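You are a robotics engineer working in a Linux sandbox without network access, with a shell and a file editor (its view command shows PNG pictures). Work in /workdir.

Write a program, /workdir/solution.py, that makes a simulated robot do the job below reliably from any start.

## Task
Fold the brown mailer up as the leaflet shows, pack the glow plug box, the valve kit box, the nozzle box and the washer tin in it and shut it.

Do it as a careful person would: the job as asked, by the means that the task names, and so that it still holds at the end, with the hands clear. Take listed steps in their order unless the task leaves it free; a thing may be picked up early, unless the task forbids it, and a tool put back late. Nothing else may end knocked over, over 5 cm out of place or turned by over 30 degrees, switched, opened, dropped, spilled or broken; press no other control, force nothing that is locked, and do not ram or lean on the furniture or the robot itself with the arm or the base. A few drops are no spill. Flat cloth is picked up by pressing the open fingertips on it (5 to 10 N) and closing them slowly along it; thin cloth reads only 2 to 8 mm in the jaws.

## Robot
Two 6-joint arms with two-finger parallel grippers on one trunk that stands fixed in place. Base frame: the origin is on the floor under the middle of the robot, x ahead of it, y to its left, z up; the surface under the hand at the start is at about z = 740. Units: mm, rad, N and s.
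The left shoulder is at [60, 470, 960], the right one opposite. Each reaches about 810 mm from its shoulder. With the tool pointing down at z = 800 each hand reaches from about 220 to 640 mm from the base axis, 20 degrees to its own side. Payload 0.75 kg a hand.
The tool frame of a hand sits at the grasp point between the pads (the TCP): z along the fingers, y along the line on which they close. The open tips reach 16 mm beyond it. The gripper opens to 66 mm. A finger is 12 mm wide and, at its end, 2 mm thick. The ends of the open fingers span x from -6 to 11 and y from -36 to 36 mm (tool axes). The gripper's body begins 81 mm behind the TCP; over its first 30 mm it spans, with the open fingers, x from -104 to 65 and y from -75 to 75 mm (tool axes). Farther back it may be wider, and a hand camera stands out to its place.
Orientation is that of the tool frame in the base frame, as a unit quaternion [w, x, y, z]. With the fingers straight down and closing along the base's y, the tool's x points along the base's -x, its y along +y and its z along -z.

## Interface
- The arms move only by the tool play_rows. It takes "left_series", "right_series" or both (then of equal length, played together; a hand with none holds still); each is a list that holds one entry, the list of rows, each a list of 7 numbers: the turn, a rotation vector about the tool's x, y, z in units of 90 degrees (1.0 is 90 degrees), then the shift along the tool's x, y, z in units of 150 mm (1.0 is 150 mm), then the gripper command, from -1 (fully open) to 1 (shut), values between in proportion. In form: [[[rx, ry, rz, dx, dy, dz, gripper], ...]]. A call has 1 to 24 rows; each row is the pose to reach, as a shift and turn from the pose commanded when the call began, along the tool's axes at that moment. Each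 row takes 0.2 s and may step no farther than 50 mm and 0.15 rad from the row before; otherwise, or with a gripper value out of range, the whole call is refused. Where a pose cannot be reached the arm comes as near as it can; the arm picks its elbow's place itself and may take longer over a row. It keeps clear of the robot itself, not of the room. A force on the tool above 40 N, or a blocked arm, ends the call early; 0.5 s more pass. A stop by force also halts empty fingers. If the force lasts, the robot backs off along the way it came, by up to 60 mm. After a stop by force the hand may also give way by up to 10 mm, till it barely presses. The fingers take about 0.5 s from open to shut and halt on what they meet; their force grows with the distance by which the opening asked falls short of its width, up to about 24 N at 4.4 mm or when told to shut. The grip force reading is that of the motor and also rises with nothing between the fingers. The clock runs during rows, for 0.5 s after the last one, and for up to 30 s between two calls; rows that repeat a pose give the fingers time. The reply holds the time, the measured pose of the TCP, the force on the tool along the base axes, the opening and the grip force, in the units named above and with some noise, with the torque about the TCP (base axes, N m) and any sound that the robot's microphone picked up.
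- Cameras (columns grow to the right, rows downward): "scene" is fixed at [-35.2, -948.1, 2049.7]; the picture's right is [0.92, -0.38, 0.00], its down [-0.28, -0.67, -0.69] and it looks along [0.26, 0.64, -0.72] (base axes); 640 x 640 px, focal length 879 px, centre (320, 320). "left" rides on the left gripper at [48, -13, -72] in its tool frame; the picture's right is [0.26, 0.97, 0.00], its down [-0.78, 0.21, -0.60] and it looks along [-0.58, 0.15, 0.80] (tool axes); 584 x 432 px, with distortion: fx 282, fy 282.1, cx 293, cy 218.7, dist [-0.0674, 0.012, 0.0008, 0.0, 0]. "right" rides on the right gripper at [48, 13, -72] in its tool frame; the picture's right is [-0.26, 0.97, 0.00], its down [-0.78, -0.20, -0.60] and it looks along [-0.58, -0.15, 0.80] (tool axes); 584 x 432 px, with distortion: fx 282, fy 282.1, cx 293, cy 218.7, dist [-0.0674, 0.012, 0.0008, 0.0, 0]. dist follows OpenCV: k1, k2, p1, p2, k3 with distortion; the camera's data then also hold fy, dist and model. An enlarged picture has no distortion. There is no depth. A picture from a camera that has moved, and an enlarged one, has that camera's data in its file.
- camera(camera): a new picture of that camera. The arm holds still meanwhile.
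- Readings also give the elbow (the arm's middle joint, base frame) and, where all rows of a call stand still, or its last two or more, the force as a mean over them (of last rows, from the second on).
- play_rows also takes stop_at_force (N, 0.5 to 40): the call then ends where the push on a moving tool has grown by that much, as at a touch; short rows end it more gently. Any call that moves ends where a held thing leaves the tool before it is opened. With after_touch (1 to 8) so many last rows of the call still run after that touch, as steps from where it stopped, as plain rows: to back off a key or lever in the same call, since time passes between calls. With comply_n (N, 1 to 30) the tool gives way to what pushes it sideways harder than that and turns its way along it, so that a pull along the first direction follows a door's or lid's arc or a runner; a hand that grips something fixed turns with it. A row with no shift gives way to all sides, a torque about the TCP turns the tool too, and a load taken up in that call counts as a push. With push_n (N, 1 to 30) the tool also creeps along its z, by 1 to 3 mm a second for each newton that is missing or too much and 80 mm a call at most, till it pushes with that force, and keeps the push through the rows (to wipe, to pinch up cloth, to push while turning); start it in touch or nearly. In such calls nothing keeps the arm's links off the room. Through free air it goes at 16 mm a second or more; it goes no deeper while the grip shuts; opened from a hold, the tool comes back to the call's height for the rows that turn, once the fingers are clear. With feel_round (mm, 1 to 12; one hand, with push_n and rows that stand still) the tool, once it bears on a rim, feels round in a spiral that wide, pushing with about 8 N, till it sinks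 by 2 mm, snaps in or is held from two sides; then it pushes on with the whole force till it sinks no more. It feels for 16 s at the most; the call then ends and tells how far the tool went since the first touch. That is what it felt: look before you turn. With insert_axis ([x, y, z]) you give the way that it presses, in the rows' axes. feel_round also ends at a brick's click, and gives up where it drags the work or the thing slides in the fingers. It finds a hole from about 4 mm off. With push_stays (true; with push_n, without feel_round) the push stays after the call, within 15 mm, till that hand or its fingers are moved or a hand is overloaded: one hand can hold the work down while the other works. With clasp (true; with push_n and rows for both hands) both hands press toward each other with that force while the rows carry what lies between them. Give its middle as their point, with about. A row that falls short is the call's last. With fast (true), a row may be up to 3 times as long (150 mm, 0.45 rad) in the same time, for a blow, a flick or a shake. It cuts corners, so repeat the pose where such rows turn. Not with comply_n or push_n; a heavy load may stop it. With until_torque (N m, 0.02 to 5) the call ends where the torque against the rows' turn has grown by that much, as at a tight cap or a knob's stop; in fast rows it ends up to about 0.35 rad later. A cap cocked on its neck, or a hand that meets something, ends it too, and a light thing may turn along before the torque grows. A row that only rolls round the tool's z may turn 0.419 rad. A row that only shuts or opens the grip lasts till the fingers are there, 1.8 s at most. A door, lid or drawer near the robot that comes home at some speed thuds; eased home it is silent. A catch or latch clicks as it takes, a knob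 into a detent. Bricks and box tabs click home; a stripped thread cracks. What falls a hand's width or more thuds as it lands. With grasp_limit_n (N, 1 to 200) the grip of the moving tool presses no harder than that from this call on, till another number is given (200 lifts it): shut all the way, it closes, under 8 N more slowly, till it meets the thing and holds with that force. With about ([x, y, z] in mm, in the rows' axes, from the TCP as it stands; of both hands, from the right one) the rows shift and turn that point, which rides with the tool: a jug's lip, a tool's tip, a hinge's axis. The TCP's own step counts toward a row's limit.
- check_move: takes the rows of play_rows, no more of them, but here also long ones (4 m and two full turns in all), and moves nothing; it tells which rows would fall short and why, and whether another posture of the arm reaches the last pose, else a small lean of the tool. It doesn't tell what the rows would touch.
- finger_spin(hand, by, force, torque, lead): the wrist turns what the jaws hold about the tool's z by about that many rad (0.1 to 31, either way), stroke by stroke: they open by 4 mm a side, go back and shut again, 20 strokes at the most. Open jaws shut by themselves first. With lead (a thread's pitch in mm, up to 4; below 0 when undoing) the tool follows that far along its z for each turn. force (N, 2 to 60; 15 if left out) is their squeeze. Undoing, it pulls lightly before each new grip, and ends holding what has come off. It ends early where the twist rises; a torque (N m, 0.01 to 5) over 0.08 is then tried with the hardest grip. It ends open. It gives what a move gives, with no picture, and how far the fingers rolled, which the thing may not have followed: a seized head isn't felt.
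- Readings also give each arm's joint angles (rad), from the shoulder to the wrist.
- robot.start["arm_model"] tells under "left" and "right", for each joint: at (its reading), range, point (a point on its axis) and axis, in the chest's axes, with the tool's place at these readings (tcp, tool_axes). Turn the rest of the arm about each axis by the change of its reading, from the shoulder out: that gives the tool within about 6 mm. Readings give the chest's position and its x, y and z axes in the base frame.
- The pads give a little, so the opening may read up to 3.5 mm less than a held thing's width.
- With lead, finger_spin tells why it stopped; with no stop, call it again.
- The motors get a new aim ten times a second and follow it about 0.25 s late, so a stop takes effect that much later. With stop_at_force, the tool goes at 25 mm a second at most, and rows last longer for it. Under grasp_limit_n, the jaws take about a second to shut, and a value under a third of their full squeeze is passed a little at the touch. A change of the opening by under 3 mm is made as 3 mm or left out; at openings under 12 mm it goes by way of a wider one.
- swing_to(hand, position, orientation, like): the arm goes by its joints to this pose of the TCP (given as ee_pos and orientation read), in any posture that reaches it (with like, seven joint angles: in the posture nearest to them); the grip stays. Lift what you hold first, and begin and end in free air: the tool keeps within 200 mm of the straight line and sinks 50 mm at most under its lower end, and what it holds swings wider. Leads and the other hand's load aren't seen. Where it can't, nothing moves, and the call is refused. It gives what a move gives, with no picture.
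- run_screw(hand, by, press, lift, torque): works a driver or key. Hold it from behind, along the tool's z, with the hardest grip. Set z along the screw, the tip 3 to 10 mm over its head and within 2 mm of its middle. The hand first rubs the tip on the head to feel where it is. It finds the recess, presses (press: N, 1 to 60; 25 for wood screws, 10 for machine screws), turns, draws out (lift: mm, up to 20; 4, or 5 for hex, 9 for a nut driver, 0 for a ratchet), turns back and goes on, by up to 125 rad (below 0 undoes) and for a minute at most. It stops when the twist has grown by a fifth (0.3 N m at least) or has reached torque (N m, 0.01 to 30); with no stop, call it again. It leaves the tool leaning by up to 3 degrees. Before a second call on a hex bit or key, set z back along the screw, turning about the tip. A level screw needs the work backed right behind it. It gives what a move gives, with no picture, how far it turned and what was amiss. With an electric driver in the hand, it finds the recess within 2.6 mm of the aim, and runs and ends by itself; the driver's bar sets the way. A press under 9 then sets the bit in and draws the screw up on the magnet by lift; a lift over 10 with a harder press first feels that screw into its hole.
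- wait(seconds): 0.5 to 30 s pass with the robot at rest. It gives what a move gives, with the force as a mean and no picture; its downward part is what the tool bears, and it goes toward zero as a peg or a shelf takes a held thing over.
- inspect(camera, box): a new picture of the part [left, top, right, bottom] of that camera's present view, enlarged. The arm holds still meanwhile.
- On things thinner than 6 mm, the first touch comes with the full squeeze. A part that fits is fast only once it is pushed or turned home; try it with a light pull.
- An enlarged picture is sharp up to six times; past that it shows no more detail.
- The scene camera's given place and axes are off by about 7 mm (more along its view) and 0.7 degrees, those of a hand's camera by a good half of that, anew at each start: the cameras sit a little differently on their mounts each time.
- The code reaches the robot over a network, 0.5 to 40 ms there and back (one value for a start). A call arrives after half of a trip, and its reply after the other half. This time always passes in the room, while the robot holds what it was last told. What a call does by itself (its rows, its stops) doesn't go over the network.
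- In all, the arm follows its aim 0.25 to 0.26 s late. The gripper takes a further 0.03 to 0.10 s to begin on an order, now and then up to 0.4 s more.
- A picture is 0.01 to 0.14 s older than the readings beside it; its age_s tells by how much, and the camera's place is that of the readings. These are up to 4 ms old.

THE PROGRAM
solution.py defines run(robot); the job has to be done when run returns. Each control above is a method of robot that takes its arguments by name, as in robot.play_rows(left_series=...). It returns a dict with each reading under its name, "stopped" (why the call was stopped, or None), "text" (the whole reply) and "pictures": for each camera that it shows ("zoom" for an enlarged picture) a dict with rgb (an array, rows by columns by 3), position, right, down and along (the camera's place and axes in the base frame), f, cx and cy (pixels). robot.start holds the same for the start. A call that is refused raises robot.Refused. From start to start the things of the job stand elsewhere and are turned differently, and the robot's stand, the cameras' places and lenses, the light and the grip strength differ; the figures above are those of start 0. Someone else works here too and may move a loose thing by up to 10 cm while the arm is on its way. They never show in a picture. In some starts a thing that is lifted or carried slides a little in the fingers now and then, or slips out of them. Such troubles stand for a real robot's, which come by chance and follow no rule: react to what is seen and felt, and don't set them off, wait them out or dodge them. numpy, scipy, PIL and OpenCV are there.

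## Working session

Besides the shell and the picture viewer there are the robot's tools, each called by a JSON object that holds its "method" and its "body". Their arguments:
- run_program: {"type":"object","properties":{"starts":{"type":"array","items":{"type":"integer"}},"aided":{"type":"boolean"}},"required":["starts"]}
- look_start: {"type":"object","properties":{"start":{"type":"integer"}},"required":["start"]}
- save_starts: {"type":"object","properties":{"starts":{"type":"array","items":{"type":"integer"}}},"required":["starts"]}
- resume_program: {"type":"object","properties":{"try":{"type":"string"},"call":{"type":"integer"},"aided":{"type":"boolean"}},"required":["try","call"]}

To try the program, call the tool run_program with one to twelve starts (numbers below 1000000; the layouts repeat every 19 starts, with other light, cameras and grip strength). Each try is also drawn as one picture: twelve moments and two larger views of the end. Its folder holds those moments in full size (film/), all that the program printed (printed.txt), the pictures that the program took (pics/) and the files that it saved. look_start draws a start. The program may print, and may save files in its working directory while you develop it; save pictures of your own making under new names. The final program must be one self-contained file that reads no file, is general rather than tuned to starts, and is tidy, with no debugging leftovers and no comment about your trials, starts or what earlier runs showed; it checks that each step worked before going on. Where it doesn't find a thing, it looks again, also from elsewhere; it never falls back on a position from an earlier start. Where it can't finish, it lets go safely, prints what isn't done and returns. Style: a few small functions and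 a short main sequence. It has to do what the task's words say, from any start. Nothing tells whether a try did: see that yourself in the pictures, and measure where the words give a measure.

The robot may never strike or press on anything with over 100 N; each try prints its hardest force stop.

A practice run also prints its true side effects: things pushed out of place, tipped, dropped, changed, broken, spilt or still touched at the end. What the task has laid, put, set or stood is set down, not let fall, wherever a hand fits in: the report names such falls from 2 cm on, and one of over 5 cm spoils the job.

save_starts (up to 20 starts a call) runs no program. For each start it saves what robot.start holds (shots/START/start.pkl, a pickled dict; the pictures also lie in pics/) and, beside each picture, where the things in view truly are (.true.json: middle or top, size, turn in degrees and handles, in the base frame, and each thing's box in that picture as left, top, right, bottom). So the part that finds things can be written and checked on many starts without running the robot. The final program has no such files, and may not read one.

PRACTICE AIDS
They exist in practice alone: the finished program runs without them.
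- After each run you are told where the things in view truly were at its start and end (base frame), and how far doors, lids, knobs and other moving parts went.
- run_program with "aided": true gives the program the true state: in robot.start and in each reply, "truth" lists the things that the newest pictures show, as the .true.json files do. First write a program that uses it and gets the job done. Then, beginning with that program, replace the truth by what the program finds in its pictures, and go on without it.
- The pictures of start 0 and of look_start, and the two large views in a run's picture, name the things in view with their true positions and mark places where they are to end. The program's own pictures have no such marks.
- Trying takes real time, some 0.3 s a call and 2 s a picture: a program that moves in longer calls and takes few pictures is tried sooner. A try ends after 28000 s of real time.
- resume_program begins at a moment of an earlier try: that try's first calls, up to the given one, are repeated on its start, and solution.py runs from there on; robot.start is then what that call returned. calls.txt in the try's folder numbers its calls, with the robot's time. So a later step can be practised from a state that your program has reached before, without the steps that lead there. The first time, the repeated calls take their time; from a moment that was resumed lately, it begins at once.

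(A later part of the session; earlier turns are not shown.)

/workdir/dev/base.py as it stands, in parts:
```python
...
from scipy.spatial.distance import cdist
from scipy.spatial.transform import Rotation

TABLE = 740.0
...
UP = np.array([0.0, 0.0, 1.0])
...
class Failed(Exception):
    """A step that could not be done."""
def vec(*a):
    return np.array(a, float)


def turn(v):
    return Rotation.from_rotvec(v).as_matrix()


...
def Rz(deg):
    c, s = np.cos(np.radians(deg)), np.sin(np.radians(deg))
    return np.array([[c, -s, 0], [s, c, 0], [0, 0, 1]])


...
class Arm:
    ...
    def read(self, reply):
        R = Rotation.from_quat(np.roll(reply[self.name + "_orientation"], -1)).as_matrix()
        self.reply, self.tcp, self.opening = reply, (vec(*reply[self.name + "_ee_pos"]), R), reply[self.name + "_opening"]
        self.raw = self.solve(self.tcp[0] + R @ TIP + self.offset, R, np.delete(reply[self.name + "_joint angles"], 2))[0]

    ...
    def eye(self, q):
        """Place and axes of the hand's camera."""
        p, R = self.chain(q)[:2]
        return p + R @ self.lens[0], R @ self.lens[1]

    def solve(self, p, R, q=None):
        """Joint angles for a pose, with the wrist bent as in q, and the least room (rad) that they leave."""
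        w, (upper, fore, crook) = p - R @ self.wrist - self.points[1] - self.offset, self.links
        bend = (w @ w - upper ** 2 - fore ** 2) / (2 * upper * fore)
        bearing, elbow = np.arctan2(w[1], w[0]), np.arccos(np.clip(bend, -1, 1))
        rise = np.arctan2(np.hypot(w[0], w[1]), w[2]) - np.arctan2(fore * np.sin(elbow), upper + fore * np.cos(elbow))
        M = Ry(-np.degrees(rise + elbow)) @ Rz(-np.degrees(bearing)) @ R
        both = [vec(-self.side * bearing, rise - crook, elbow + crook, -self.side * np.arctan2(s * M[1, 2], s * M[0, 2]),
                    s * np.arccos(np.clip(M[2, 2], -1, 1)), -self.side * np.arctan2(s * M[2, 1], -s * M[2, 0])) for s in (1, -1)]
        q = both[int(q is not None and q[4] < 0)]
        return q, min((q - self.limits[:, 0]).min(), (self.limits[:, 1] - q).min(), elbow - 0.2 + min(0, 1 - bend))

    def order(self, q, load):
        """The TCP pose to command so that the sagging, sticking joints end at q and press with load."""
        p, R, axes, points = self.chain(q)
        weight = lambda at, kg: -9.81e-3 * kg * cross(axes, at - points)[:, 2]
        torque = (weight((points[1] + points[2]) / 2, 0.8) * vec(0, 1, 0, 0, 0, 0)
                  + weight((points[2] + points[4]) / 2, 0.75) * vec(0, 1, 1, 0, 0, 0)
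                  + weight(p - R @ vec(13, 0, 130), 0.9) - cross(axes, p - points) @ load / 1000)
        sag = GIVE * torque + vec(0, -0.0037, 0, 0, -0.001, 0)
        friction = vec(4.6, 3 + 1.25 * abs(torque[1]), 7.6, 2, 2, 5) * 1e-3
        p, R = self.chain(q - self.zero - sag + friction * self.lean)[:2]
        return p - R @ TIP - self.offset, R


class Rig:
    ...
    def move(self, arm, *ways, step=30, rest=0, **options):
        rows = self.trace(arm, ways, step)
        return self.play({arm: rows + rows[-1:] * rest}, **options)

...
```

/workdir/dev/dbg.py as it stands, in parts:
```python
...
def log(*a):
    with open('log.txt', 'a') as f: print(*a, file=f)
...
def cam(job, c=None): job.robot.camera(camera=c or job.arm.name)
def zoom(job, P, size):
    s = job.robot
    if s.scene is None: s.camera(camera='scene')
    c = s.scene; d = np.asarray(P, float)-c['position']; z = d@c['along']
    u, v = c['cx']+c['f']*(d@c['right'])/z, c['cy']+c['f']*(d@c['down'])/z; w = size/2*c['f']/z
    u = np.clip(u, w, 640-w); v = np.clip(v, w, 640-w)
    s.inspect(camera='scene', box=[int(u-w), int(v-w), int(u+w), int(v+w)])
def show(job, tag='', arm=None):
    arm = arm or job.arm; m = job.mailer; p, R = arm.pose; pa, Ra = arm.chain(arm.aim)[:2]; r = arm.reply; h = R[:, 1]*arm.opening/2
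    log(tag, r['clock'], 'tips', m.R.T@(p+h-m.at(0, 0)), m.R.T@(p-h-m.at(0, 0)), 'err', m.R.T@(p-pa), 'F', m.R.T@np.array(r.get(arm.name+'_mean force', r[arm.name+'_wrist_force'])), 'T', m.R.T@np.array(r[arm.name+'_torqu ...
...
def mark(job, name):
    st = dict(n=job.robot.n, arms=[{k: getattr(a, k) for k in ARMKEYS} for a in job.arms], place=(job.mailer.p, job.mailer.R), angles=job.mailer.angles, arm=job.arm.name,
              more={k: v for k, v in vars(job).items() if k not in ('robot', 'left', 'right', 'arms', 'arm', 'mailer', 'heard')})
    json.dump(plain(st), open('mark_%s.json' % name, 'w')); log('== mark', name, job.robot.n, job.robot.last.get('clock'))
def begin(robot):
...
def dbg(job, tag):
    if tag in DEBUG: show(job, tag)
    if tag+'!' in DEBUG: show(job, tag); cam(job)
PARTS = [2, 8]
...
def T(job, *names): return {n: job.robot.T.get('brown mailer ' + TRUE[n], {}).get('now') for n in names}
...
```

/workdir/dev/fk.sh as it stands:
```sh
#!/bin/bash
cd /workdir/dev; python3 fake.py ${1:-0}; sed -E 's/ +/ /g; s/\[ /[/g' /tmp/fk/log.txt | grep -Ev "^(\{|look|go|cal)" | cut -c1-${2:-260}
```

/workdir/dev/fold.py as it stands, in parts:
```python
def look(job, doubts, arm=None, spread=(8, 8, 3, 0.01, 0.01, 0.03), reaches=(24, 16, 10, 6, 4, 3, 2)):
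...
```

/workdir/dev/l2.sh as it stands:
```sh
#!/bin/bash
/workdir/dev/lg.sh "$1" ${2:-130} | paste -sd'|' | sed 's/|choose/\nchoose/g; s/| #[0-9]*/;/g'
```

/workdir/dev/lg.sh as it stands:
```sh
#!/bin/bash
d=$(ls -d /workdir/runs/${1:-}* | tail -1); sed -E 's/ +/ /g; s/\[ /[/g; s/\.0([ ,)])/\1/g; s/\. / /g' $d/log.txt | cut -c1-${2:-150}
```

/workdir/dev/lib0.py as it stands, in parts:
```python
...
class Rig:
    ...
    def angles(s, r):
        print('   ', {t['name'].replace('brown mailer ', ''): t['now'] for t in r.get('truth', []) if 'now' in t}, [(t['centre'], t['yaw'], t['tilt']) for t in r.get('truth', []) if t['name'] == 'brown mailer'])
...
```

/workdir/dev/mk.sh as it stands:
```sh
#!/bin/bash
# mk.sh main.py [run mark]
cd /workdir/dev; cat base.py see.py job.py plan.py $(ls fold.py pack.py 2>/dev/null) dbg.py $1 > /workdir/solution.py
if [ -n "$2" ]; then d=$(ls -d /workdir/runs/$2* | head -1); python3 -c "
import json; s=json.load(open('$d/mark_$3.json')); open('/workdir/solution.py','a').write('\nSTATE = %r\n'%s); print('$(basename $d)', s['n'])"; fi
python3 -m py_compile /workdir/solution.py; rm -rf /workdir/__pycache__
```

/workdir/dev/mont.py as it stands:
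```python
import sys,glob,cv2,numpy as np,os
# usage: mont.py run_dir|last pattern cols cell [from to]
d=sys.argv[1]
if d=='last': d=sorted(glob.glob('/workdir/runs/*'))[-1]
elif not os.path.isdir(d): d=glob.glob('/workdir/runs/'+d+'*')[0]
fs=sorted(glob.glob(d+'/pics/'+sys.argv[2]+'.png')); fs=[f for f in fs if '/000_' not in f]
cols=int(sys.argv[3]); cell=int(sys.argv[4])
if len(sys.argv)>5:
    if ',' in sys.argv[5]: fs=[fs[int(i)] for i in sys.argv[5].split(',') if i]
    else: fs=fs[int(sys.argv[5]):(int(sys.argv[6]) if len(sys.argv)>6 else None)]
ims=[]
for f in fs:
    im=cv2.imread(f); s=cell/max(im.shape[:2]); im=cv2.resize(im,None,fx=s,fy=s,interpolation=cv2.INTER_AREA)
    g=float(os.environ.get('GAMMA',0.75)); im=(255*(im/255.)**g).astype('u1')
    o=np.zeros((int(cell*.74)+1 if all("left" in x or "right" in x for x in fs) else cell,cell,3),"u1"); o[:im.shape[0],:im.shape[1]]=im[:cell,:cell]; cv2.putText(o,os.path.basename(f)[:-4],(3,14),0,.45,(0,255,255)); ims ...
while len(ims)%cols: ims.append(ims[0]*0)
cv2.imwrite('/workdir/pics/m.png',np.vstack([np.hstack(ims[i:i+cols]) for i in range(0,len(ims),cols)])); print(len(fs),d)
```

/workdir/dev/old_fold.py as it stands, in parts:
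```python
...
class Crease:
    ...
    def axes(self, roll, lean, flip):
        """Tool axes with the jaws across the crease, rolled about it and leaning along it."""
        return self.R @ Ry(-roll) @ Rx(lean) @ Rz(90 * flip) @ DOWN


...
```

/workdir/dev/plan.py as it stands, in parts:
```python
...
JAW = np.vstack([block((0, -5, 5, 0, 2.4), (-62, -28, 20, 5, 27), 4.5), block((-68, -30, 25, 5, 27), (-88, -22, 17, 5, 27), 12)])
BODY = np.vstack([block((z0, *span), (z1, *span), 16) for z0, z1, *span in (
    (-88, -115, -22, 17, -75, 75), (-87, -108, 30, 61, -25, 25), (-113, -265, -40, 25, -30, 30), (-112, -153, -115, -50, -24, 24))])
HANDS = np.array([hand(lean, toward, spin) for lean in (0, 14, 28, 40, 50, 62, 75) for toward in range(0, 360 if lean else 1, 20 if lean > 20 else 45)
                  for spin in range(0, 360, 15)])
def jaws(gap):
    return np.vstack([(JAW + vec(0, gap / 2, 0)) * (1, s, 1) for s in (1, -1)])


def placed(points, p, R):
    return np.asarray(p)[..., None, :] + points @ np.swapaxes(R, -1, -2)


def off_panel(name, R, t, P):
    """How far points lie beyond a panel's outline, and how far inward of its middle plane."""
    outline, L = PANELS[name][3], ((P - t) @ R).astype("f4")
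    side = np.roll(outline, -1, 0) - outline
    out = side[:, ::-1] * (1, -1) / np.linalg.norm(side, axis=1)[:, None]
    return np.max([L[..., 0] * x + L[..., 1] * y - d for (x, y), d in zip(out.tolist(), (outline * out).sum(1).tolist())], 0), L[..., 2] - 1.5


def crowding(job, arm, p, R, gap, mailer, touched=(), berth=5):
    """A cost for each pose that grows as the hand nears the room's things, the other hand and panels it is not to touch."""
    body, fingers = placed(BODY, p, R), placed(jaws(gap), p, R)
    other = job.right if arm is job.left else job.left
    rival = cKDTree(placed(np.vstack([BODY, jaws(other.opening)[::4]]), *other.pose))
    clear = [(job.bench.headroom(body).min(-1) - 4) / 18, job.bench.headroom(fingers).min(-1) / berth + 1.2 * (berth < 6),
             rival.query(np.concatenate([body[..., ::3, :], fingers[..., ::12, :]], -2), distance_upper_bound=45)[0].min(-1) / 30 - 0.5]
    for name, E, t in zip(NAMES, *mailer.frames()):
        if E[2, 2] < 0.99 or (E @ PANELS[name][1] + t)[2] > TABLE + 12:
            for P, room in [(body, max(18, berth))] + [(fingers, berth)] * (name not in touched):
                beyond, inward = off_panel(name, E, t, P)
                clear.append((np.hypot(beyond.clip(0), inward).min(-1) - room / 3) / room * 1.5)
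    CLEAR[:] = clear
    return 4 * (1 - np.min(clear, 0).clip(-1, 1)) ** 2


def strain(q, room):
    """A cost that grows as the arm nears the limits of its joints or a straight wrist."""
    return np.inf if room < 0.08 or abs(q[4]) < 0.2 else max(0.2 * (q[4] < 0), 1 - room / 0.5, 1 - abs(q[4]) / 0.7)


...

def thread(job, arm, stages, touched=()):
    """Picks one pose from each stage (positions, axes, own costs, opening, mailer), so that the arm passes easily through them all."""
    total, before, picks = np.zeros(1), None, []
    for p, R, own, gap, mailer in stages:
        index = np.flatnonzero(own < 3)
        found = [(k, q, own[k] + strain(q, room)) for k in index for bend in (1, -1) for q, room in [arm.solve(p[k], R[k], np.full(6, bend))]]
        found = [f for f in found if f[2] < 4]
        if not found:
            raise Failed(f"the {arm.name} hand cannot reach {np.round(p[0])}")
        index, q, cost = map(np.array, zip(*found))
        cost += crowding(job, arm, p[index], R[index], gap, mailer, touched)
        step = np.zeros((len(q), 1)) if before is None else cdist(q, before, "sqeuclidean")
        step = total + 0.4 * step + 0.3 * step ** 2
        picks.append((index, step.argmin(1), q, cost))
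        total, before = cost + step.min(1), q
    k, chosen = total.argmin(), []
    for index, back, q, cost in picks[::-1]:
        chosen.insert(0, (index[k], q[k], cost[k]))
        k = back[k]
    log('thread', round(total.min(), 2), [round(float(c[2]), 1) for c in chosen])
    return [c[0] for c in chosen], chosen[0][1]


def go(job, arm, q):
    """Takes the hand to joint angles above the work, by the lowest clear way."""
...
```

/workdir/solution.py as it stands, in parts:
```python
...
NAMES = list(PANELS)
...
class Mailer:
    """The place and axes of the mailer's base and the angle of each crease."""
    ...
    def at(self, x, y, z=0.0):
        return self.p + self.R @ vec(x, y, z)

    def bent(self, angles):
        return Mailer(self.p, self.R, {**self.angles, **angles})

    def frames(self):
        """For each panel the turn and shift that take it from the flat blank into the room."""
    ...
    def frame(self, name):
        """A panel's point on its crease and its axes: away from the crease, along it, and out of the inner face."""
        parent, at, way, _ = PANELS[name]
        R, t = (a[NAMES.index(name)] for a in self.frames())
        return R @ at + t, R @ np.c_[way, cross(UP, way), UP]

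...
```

View /workdir/pics/m.png

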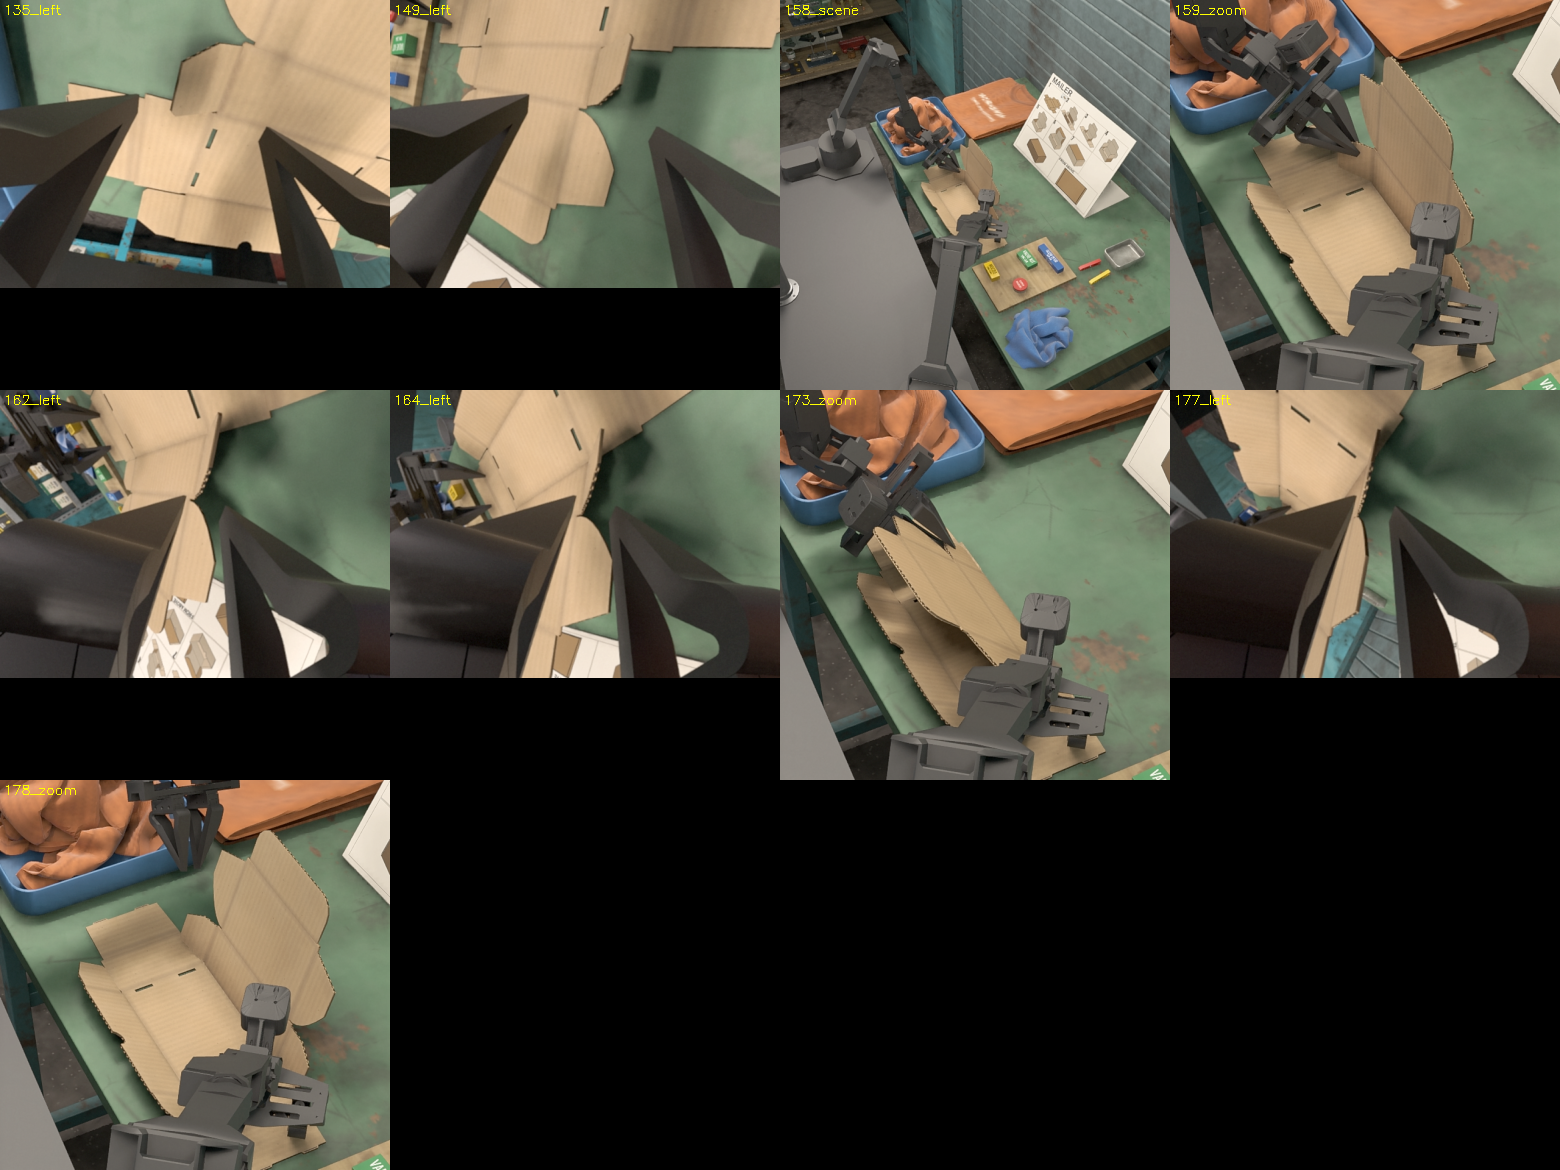

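```bash
cd /workdir/dev; python3 - <<'EOF'
import re
s=open('base.py').read()
a=s.index('    def solve(self'); b=s.index('    def order(self')
s=s[:a]+'''    def solve(self, p, R, q=None):
        """Joint angles for a pose or for many, with the wrist bent as in q, and the least room (rad) that they leave."""
        (x, y, z), (upper, fore, crook) = (p - R @ self.wrist - self.points[1] - self.offset).T, self.links
        bend, s = (x * x + y * y + z * z - upper ** 2 - fore ** 2) / (2 * upper * fore), 1 if q is None or q[4] >= 0 else -1
        bearing, elbow = np.arctan2(y, x), np.arccos(np.clip(bend, -1, 1))
        rise = np.arctan2(np.hypot(x, y), z) - np.arctan2(fore * np.sin(elbow), upper + fore * np.cos(elbow))
        M = (turn(np.multiply.outer(-rise - elbow, (0, 1, 0))) @ turn(np.multiply.outer(-bearing, UP)) @ R).T
        q = vec(-self.side * bearing, rise - crook, elbow + crook, -self.side * np.arctan2(s * M[2, 1], s * M[2, 0]),
                s * np.arccos(np.clip(M[2, 2], -1, 1)), -self.side * np.arctan2(s * M[1, 2], -s * M[0, 2])).T
        return q, np.minimum(np.minimum(q - self.limits[:, 0], self.limits[:, 1] - q).min(-1), elbow - 0.2 + np.minimum(0, 1 - bend))

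'''+s[b:]
open('base.py','w').write(s)
s=open('plan.py').read()
s=s.replace('''    return np.inf if room < 0.08 or abs(q[4]) < 0.2 else max(0.2 * (q[4] < 0), 1 - room / 0.5, 1 - abs(q[4]) / 0.7)''',
'''    bend = q[..., 4]
    return np.max([0.2 * (bend < 0), 1 - room / 0.5, 1 - abs(bend) / 0.7, 99 * ((room < 0.08) | (abs(bend) < 0.2))], 0)''')
a=s.index('def thread('); b=s.index('def go(')
s=s[:a]+'''def thread(job, arm, stages, touched=()):
    """Picks one of HANDS for each stage (positions, own costs, opening, mailer), so that the arm passes easily through them all."""
    total, before, picks = np.zeros(1), None, []
    for p, own, gap, mailer in stages:
        q, room = map(np.concatenate, zip(*[arm.solve(p, HANDS, np.full(6, bend)) for bend in (1, -1)]))
        cost = np.tile(own, 2) + strain(q, room)
        index = np.flatnonzero(cost <= max(3, cost.min()))
        q, cost, index = q[index], cost[index], index % len(HANDS)
        once, again = np.unique(index, return_inverse=True)
        cost += crowding(job, arm, p[once], HANDS[once], gap, mailer, touched, 5, 3)[again]
        step = np.zeros((len(q), 1)) if before is None else cdist(q, before, "sqeuclidean")
        step = total + 0.6 * step + 0.6 * step ** 2
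        picks.append((index, step.argmin(1), q, cost))
        total, before = cost + step.min(1), q
    k, chosen = total.argmin(), []
    for index, back, q, cost in picks[::-1]:
        chosen.insert(0, (HANDS[index[k]], q[k], cost[k]))
        k = back[k]
    log('thread', round(total.min(), 2), [(round(float(c[2]), 1), *leaning(job, c[0])) for c in chosen])
    return total.min() / len(stages), [c[0] for c in chosen], chosen[0][1]


'''+s[b:]
s=s.replace('''def crowding(job, arm, p, R, gap, mailer, touched=(), berth=5):''','''def crowding(job, arm, p, R, gap, mailer, touched=(), berth=5, every=1):''')
s=s.replace('''placed(BODY, p, R), placed(jaws(gap), p, R)''','''placed(BODY[::every], p, R), placed(jaws(gap)[::2 * every - 1], p, R)''')
open('plan.py','w').write(s)
s=open('base.py').read().replace('import Rotation\n','import Rotation, Slerp\n'); open('base.py','w').write(s)
open('dbg.py','a').write('''def leaning(job, R):
    z = -job.mailer.R.T @ R[:, 2]; lean, toward = np.degrees(np.arccos(np.clip(z[2], -1, 1))), np.degrees(np.arctan2(z[1], z[0]))
    x = turn(Rz(toward) @ vec(0, -np.radians(lean), 0)) @ job.mailer.R.T @ R[:, 0]
    return int(round(lean)), int(round(toward)), int(round(np.degrees(np.arctan2(x[1], x[0]))))
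''')
open('fold.py','a').write('''

def sweep(job, name, spots, course, release, touched=()):
    """Pushes a panel's outer face along a course with the shut fingers, and eases it back to the share release of the way.

    Spots are (cost, u, v); u and v may each be a pair, for the beginning and the end."""
    def places(f, spot, R, off=0):
        m = job.mailer.bent({k: np.interp(f, np.linspace(0, 1, len(v)), v) for k, v in course.items()})
        (p, axes), (E, t) = m.frame(name), (a[NAMES.index(name)] for a in m.frames())
        p = p + axes @ vec(*(np.interp(f, np.linspace(0, 1, np.size(a)), np.ravel(a)) for a in spot), 0)
        beyond, inward = off_panel(name, E, t, placed(jaws(0), p, R))
        deep = (inward - 4 * beyond.clip(0)).max(-1)
        return p - np.multiply.outer(deep + 1.5 + off, axes[:, 2]), deep / 20, 0, m

    def route(own, *spot):
        cost, hands, like = thread(job, arm, [places(f, spot, HANDS) for f in keys], [name, *touched])
        return own + cost, spot, Slerp(keys, Rotation.from_matrix(hands)), like

    def pose(f, off=0, out=0):
        R = hands(f).as_matrix()
        return places(f, spot, R, off)[0] - out * R[:, 2], R, 0

    arm, span = job.arm, max(np.abs(np.diff(v)).sum() for v in course.values())
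    keys, fine = (np.linspace(0, 1, int(span / size) + 2) for size in (28, 6))
    cost, spot, hands, like = min((route(*s) for s in spots), key=lambda r: r[0])
    if cost > 4:
        raise Failed(f"the {arm.name} hand has no way to fold the {name}")
    go(job, arm, arm.solve(*pose(0, 4, 70)[:2], like)[0])
    look(job, {})
    job.move(arm, pose(0, 4, 60), pose(0, 4, 40), pose(0, 4), step=12)
    for part in np.array_split(fine, PARTS[0]):
        job.move(arm, *map(pose, part), step=15); dbg(job, 'sweep')
    job.move(arm, (), rest=12); zoom(job, job.mailer.at(0, 30, 40), 400); show(job, 'peak')
    job.move(arm, *map(pose, fine[fine > release][::-1]), pose(release, 4), pose(release, 4, 70), step=20)
''')
EOF
cat > m8.py <<'EOF'
def run(robot):
    import time
    job = begin(robot); L, Rt = job.arms; m = job.mailer; PARTS[0] = 1; t = time.time()
    sweep(job, 'lid', [(0, 40, (75, 40))], {'back': (58, 163)}, 0.15, ['wingL', 'back', 'flap']); job.mailer.angles.update({'back': 88, 'back earL': 0}); log(time.time() - t)
    zoom(job, job.mailer.at(0, 30, 40), 400); cam(job, 'scene'); mark(job, 'bw')
    sweep(job, 'front', [(0, (48, 44, 34), -40)], {'front': (32, 163)}, 0.35); job.mailer.angles['front'] = 90
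    zoom(job, job.mailer.at(0, 30, 40), 400); cam(job, 'scene'); mark(job, 'fw')
    sweep(job, 'front earL', [(0, (38, 34), 8)], {'front earL': (-10, 155)}, 0.5); job.mailer.angles['front earL'] = 88
    cam(job, 'scene'); mark(job, 'fe')
    sweep(job, 'back earL', [(0, (38, 34), -8)], {'back earL': (-10, 155)}, 0.5); job.mailer.angles['back earL'] = 88
    zoom(job, job.mailer.at(0, 30, 40), 400); cam(job, 'scene'); mark(job, 'be')
EOF
./mk.sh m8.py 043 tw; time ./fk.sh; python3 -c "
exec(open('/workdir/solution.py').read()); print(len(JAW),len(BODY),len(HANDS)); m=Mailer(np.zeros(3),np.eye(3)).bent({'back':90,'front':90})
for n in ('front earL','back earL','front','lid'): print(n,*m.frame(n)[0], m.frame(n)[1].T.round().tolist())"
```

```text
043_start0 143
ok 0 30 calls 9 pics 121 s
thread 1.01 [(0.5, 62, 75, 115), (0.1, 50, 55, 85), (0.1, 40, 35, 70), (0.0, 40, 15, 55), (0.0, 28, -4, 40)]
peak 31.3 tips [-38.1 39.2 32.3] [-39.5 41.1 33.2] err [0.1 0.1 0.1] F [-0.7 -0.5 1. ] T [-0. -0.3 -0.1] op 2.5 0.1
0.888131856918335
== mark bw 156 36.2
thread 11.59 [(10.1, 14, -140, -5), (0.7, 14, -140, -5), (0.3, 14, -140, -5), (0.2, 14, -140, -5), (0.1, 14, -140, -5), (0.0, 14, -140, -5)]
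peak 62.0 tips [-22. 38.8 13.8] [-21.8 41.3 14.2] err [0.1 0. 0.1] F [-0.7 -0.5 1. ] T [-0. -0.3 -0.1] op 2.5 0.1
== mark fw 167 66.5
thread 1.8 [(0.4, 50, 95, 115), (0.3, 50, 95, 115), (0.2, 50, 95, 115), (0.2, 50, 95, 115), (0.2, 50, 95, 115), (0.1, 50, 95, 115), (0.4, 50, 95, 115)]
peak 89.8 tips [-30.5 63.5 38.3] [-32.7 62.7 39. ] err [0. 0.1 0. ] F [-0.7 -0.5 1. ] T [-0. -0.3 -0.1] op 2.5 0.1
== mark fe 178 94.1
thread 1.8 [(0.2, 40, 55, 85), (0.1, 50, 55, 100), (0.2, 50, 55, 100), (0.1, 62, 75, 130), (0.1, 62, 95, 160), (0.2, 62, 95, 160), (0.2, 62, 115, -170)]
peak 116.7 tips [36.2 62.2 38.3] [36.1 60.9 40.5] err [0. 0. 0.1] F [-0.8 -0.5 1. ] T [-0. -0.3 -0.1] op 2.5 0.1
== mark be 189 120.99999999999999
122 200 2376
front earL -54.00000000000001 90.0 30.5 [[0.0, 1.0, 0.0], [-0.0, 0.0, 1.0], [1.0, 0.0, 0.0]]
back earL 54.00000000000001 90.0 30.5 [[0.0, 1.0, 0.0], [-0.0, 0.0, -1.0], [-1.0, 0.0, 0.0]]
front -54.0 0.0 1.5 [[-0.0, 0.0, 1.0], [0.0, -1.0, 0.0], [1.0, 0.0, 0.0]]
lid 54.000000000000014 0.0 59.5 [[0.0, 0.0, 1.0], [0.0, 1.0, 0.0], [-1.0, 0.0, 0.0]]
real	0m4.767s
user	0m4.011s
sys	0m0.894s
```

```bash
cd /workdir/dev; sed -i "s/(0, (48, 44, 34), -40)\], {'front': (32, 163)}/(0, (52, 46, 42, 34), -40)], {'front': (34, 163)}/" m8.py; ./mk.sh m8.py 043 tw; ./fk.sh | grep thread
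```

```text
043_start0 143
thread 1.01 [(0.5, 62, 75, 115), (0.1, 50, 55, 85), (0.1, 40, 35, 70), (0.0, 40, 15, 55), (0.0, 28, -4, 40)]
thread 3.41 [(2.0, 14, -95, -5), (0.6, 14, -140, -5), (0.3, 14, -140, -5), (0.2, 14, -140, -5), (0.1, 14, -140, -5), (0.0, 14, -140, -5)]
thread 1.8 [(0.4, 50, 95, 115), (0.3, 50, 95, 115), (0.2, 50, 95, 115), (0.2, 50, 95, 115), (0.2, 50, 95, 115), (0.1, 50, 95, 115), (0.4, 50, 95, 115)]
thread 1.83 [(0.2, 40, 55, 85), (0.1, 50, 55, 100), (0.2, 50, 55, 100), (0.1, 62, 75, 130), (0.1, 62, 95, 160), (0.2, 62, 95, 160), (0.2, 62, 115, -170)]
```

{"method": "resume_program", "body": {"try": "043_start0", "call": 143, "aided": true}}

```text
start 0: the program ran to its end; ended at 362 s after 45 calls; force stops 0; side effects: mailer right side is still touched; mailer right inner is still touched; picture: runs/044_start0/film.png
truly, at the start (base frame, mm): brown mailer middle [368.0, 226.0, 741.0], turned -86.0 degrees; glow plug box middle [544.0, -130.0, 762.0], turned -83.0 degrees; brown mailer inside top [372.0, 227.0, 743.0], turned -86.0 degrees; valve kit box middle [478.0, -105.0, 761.0], turned -83.0 degrees; nozzle box middle [362.0, -106.0, 762.0], turned -89.0 degrees; washer tin middle [418.0, -182.0, 761.0], turned -86.0 degrees; spares board middle [452.0, -137.0, 746.0], turned -86.0 degrees; blue cloth middle [396.0, -345.0, 758.0], its own corners [[513.0, -305.0, 751.0], [476.0, -386.0, 741.0], [299.0, -335.0, 741.0], [396.0, -254.0, 748.0]], 26% lying open; brown mailer right front ear middle [294.0, 108.0, 741.0], turned to -0.0 degrees (shut 90.0, open 0.0); brown mailer right outer wall middle [376.0, 104.0, 741.0], turned to -0.0 degrees (shut 90.0, open 0.0); brown mailer right wall top middle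 [378.0, 72.0, 741.0], turned to 0.0 degrees (shut 90.0, open 0.0); brown mailer front wall middle [285.0, 221.0, 741.0], turned to 0.0 degrees (shut 90.0, open 0.0); brown mailer right inner wall middle [380.0, 40.0, 741.0], turned to 0.0 degrees (shut 90.0, open 0.0); brown mailer right back ear middle [456.0, 118.0, 741.0], turned to 0.0 degrees (shut 90.0, open 0.0); brown mailer back wall middle [451.0, 232.0, 741.0], turned to -0.0 degrees (shut 90.0, open 0.0); brown mailer left front ear middle [279.0, 335.0, 741.0], turned to -0.0 degrees (shut 90.0, open 0.0)
truly, at the end (base frame, mm): brown mailer middle [399.0, 192.0, 741.0], turned -88.0 degrees; glow plug box middle [544.0, -130.0, 762.0], turned -83.0 degrees; brown mailer inside top [402.0, 192.0, 743.0], turned -88.0 degrees; valve kit box middle [478.0, -105.0, 761.0], turned -83.0 degrees; nozzle box middle [362.0, -106.0, 762.0], turned -89.0 degrees; washer tin middle [418.0, -182.0, 761.0], turned -86.0 degrees; brown mailer right wall top middle [405.0, 37.0, 741.0], turned to 0.0 degrees (shut 90.0, open 0.0); brown mailer right inner wall middle [406.0, 6.0, 741.0], turned to 0.0 degrees (shut 90.0, open 0.0); brown mailer right outer wall middle [404.0, 70.0, 741.0], turned to -0.0 degrees (shut 90.0, open 0.0); brown mailer left lid wing middle [460.0, 298.0, 848.0], turned to 0.2 degrees (shut 90.0, open 0.0); brown mailer right back ear middle [468.0, 81.0, 767.0], turned to -1.2 degrees (shut 90.0, open 0.0); brown mailer right front ear middle [322.0, 75.0, 747.0], turned to 0.0 degrees (shut 90.0, open 0.0); brown mailer left inner wall middle [391.0, 379.0, 743.0], turned to 1.2 degrees (shut 90.0, open 0.0); brown mailer left wall top middle [392.0, 347.0, 742.0], turned to 1.1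 degrees (shut 90.0, open 0.0); brown mailer left back ear middle [437.0, 288.0, 776.0], turned to 80.3 degrees (shut 90.0, open 0.0); brown mailer left outer wall middle [393.0, 315.0, 742.0], turned to 0.3 degrees (shut 90.0, open 0.0)
truly, parts that move: brown mailer right front ear turns from 90 (shut) to 0 (open) degrees: -0 at the start, -0 to -0 on the way, 0 at the end; brown mailer right outer wall turns from 90 (shut) to 0 (open) degrees: -0 at the start, -1.2 to 0.5 on the way, -0 at the end; brown mailer right wall top turns from 90 (shut) to 0 (open) degrees: 0 at the start, 0 to 1 on the way, 0 at the end; brown mailer front wall turns from 90 (shut) to 0 (open) degrees: 0 at the start, 0 to 35.9 on the way, 12.3 at the end; brown mailer right inner wall turns from 90 (shut) to 0 (open) degrees: 0 at the start, 0 to 0 on the way, 0 at the end; brown mailer right back ear turns from 90 (shut) to 0 (open) degrees: 0 at the start, -14.2 to 0 on the way, -1.2 at the end; brown mailer back wall turns from 90 (shut) to 0 (open) degrees: -0 at the start, -0 to 142.9 on the way, 68.9 at the end; brown mailer left front ear turns from 90 (shut) to 0 (open) degrees: -0 at the start, -0 to -0 on the way, 0 at the end
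```

```bash
cd /workdir/dev; ./l2.sh; python3 mont.py last '*zoom*' 3 400
```

```text
thread 1.01 [(0.5, 62, 75, 115), (0.1, 50, 55, 85), (0.1, 40, 35, 70), (0, 40, 15, 55), (0, 28, -4, 40)]|go [0.2 -0 ] 0.5; BW=70 FW=36 x=390 y=193 z=741 yaw=5; LBE=13|look 0.33 20 [2.3 -2.2 0.5] 0.4 {}; RBE=-7 RLW=-4 BW=140 L=40; RBE=-14 FW=33 L=37|peak 273.7 tips [-33.2 45 40.4] [-33.2 45 40.4] err [5.6 4.9 7.8] F [1 3.7 6.4] T [1.3 0.5 -0 ] op 0 19.0; RBE=-11 RLW=0 L=28 LBE=-16|121.63369274139404|== mark bw 156 None|thread 3.52 [(2.1, 14, -95, -5), (0.6, 14, -140, -5), (0.3, 14, -140, -5), (0.2, 14, -140, -5), (0.1, 14, -140, -5), (0, 14, -140,|go [0.4 -0 ] 0.4; RBE=-5 RLW=9 BW=138 L=26; RLW=3 L=32 TF=2|look 0.18 11 [-1.8 -2.7 0.2] -0.3 {}; RBE=-9 RLW=-1 BW=141 FW=1 L=55 TF=-8; TF=-14; RBE=-11|peak 304.6 tips [-28.8 36.3 25.1] [-28.8 36.3 25.1] err [-6.8 -3.7 11.2] F [-16.9 10.7 30.1] T [6 1.2 1.5] op 0 19.5; RBE=-1 FW=12 L=39 TF=-1; BW=133|== mark fw 167 None|thread 1.8 [(0.4, 50, 95, 115), (0.3, 50, 95, 115), (0.2, 50, 95, 115), (0.2, 50, 95, 115), (0.2, 50, 95, 115), (0.1, 50, 95, 115)|go [0 0.] 0.0; RLW=0 LBE=-3; x=396 yaw=3|look 0.17 29 [7 -0.6 1.3] -1.6 {}; LLW=2; LLW=0 x=399|peak 334.3 tips [-31.3 63.4 39.2] [-31.3 63.4 39.2] err [-0.5 -0 0.6] F [1.8 0.4 -2 ] T [0.3 0.7 -0.3] op 0 19.2|== mark fe 178 None|thread 1.78 [(0.3, 40, 77, 72), (0.2, 50, 77, 87), (0.1, 62, 77, 102), (0.1, 62, 77, 102), (0.1, 62, 97, 132), (0.1, 62, 117, 162)|go [0 0.] 0.0|look 0.2 19 [5 -0.8 -0.8] -0.6 {}; BW=75 LBE=121; BW=69 L=30 LBE=142|peak 357.3 tips [36 62.4 40.4] [36 62.4 40.4] err [-0.1 0.9 1.2] F [-3.9 2.4 3.6] T [-0.9 -1.4 -0.9] op 0 19.1; LBE=80|== mark be 188 None
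7 /workdir/runs/044_start0
```

View /workdir/pics/m.png

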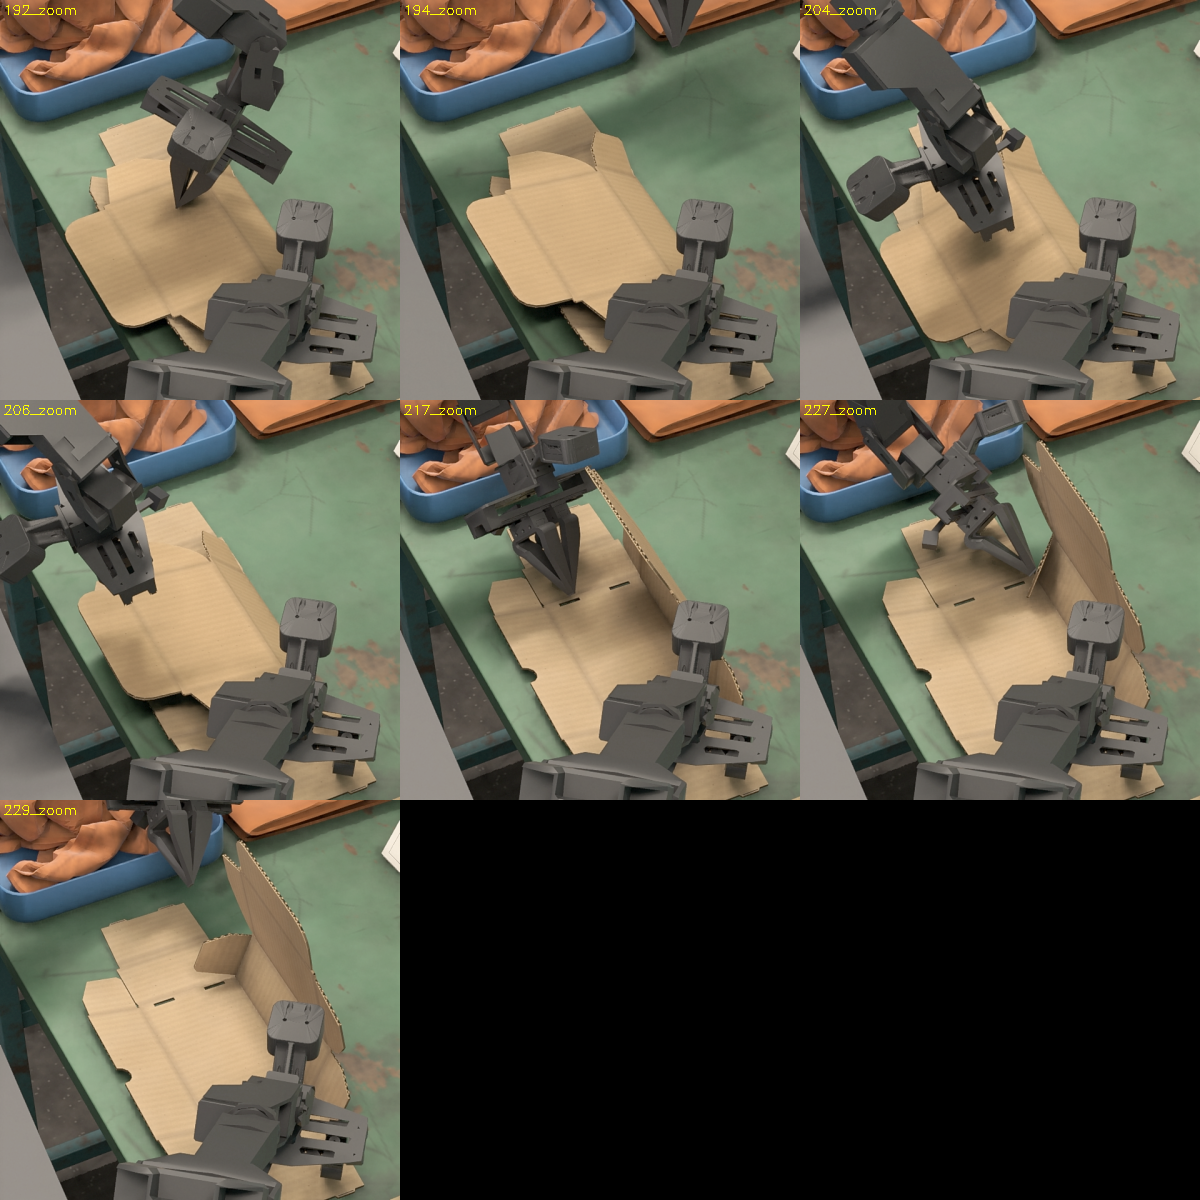

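```bash
cd /workdir/dev; sed -i "s/^    sweep(job, 'lid'/    let_go(job, Rt); hold(job, job.mailer.at(0, -186, 3))\n    sweep(job, 'lid'/" m8.py; ./mk.sh m8.py 043 tw; ./fk.sh | head -3
```

```text
043_start0 143
ok 0 34 calls 9 pics 126 s
choose 0.54 [24, 0]
thread 1.01 [(0.5, 62, 75, 115), (0.1, 50, 55, 85), (0.1, 40, 35, 70), (0.0, 40, 15, 55), (0.0, 28, -4, 40)]
```

{"method": "resume_program", "body": {"try": "043_start0", "call": 143, "aided": true}}

```text
start 0: the program ran to its end; ended at 368 s after 49 calls; force stops 0; side effects: mailer right inner is still touched; picture: runs/045_start0/film.png
truly, at the start (base frame, mm): brown mailer middle [368.0, 226.0, 741.0], turned -86.0 degrees; glow plug box middle [544.0, -130.0, 762.0], turned -83.0 degrees; brown mailer inside top [372.0, 227.0, 743.0], turned -86.0 degrees; valve kit box middle [478.0, -105.0, 761.0], turned -83.0 degrees; nozzle box middle [362.0, -106.0, 762.0], turned -89.0 degrees; washer tin middle [418.0, -182.0, 761.0], turned -86.0 degrees; spares board middle [452.0, -137.0, 746.0], turned -86.0 degrees; blue cloth middle [396.0, -345.0, 758.0], its own corners [[513.0, -305.0, 751.0], [476.0, -386.0, 741.0], [299.0, -335.0, 741.0], [396.0, -254.0, 748.0]], 26% lying open; brown mailer right front ear middle [294.0, 108.0, 741.0], turned to -0.0 degrees (shut 90.0, open 0.0); brown mailer right outer wall middle [376.0, 104.0, 741.0], turned to -0.0 degrees (shut 90.0, open 0.0); brown mailer right wall top middle [378.0, 72.0, 741.0], turned to 0.0 degrees (shut 90.0, open 0.0); brown mailer front wall middle [285.0, 221.0, 741.0], turned to 0.0 degrees (shut 90.0, open 0.0); brown mailer right inner wall middle [380.0, 40.0, 741.0], turned to 0.0 degrees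 (shut 90.0, open 0.0); brown mailer right back ear middle [456.0, 118.0, 741.0], turned to 0.0 degrees (shut 90.0, open 0.0); brown mailer back wall middle [451.0, 232.0, 741.0], turned to -0.0 degrees (shut 90.0, open 0.0); brown mailer left front ear middle [279.0, 335.0, 741.0], turned to -0.0 degrees (shut 90.0, open 0.0)
truly, at the end (base frame, mm): brown mailer middle [446.0, 189.0, 742.0], turned -100.0 degrees; glow plug box middle [544.0, -130.0, 762.0], turned -83.0 degrees; brown mailer inside top [450.0, 189.0, 743.0], turned -100.0 degrees; valve kit box middle [478.0, -105.0, 761.0], turned -83.0 degrees; nozzle box middle [362.0, -106.0, 762.0], turned -89.0 degrees; washer tin middle [418.0, -182.0, 761.0], turned -86.0 degrees; brown mailer right inner wall middle [415.0, 5.0, 741.0], turned to 0.1 degrees (shut 90.0, open 0.0); brown mailer right wall top middle [420.0, 37.0, 741.0], turned to -0.1 degrees (shut 90.0, open 0.0); brown mailer right outer wall middle [425.0, 69.0, 742.0], turned to -0.0 degrees (shut 90.0, open 0.0); brown mailer left front ear middle [394.0, 314.0, 762.0], turned to -0.8 degrees (shut 90.0, open 0.0); brown mailer left inner wall middle [478.0, 373.0, 743.0], turned to 1.0 degrees (shut 90.0, open 0.0); brown mailer right back ear middle [485.0, 68.0, 769.0], turned to -1.2 degrees (shut 90.0, open 0.0); brown mailer left wall top middle [472.0, 342.0, 742.0], turned to 0.9 degrees (shut 90.0, open 0.0); brown mailer right front ear middle [356.0, 90.0, 762.0], turned to 0.0 degrees (shut 90.0, open 0.0); brown mailer left outer wall middle [467.0, 310.0, 742.0], turned to 0.1 degrees (shut 90.0, open 0.0); brown mailer left lid wing middle [515.0, 282.0, 851.0], turned to 1.4 degrees (shut 90.0, open 0.0)
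truly, parts that move: brown mailer right front ear turns from 90 (shut) to 0 (open) degrees: -0 at the start, -0 to -0 on the way, 0 at the end; brown mailer right outer wall turns from 90 (shut) to 0 (open) degrees: -0 at the start, -0.3 to -0 on the way, -0 at the end; brown mailer right wall top turns from 90 (shut) to 0 (open) degrees: 0 at the start, -0.1 to 0.1 on the way, -0.1 at the end; brown mailer front wall turns from 90 (shut) to 0 (open) degrees: 0 at the start, 0 to 92.3 on the way, 48.3 at the end; brown mailer right inner wall turns from 90 (shut) to 0 (open) degrees: 0 at the start, 0 to 0.1 on the way, 0.1 at the end; brown mailer right back ear turns from 90 (shut) to 0 (open) degrees: 0 at the start, -13.4 to 0 on the way, -1.2 at the end; brown mailer back wall turns from 90 (shut) to 0 (open) degrees: -0 at the start, -0 to 142.5 on the way, 82 at the end; brown mailer left front ear turns from 90 (shut) to 0 (open) degrees: -0 at the start, -0.8 to -0 on the way, -0.8 at the end
```

```bash
cd /workdir/dev; ./lg.sh | grep -v -E '^(thread|go)' | paste -sd'|' | sed 's/| #[0-9]*/;/g'; python3 mont.py last '*zoom*' 4 330
```

```text
 #144 LBE=13 x=390 y=193 z=741 yaw=5|choose 0.54 [24, 0]; BW=70 FW=36|look 0.3 18 [2.9 -1.7 0.4] 0.4 {}; LBE=-6 RBE=-6 BW=140 FW=28 L=43; RBE=-13 L=40|peak 280.2 tips [-33.7 44.5 39.6] [-33.7 44.5 39.6] err [5.1 4.3 6.9] F [2.3 2.5 6 ] T [1.9 0 0.2] op 0 18.8; LBE=-0 RBE=-1 L=20|136.51481652259827|== mark bw 160 None; BW=84|look 0.75 45 [-5.3 -6.7 -0.3] -1.1 {}; FW=92 x=417 yaw=-2|peak 311.2 tips [-26.7 37.7 15.2] [-26.7 37.7 15.2] err [-4.7 -2.4 1.3] F [-7.3 4.6 4.9] T [0.4 -0.1 -0.5] op 0 18.4; FW=51 x=420|== mark fw 171 None|look 0.18 30 [12 0.3 1.5] 1.3 {}; FW=73 x=439 y=189 yaw=-8; FW=66|peak 340.9 tips [-31.9 63.4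 39.8] [-31.9 63.4 39.8] err [-0.1 0.5 1.2] F [1.5 1.6 -4.4] T [-1 -0.2 -0.2] op 0 18.7; x=446 yaw=-10|== mark fe 182 None|look 0.03 4 [-0.8 -2.5 0.8] 0.1 {}; FW=49|peak 363.6 tips [35.9 60.9 40.3] [35.9 60.9 40.3] err [-0.1 -0.7 1 ] F [-3.7 2.5 4.1] T [-0.5 -1.3 -1.5] op 0 18.8|== mark be 192 None
7 /workdir/runs/045_start0
```

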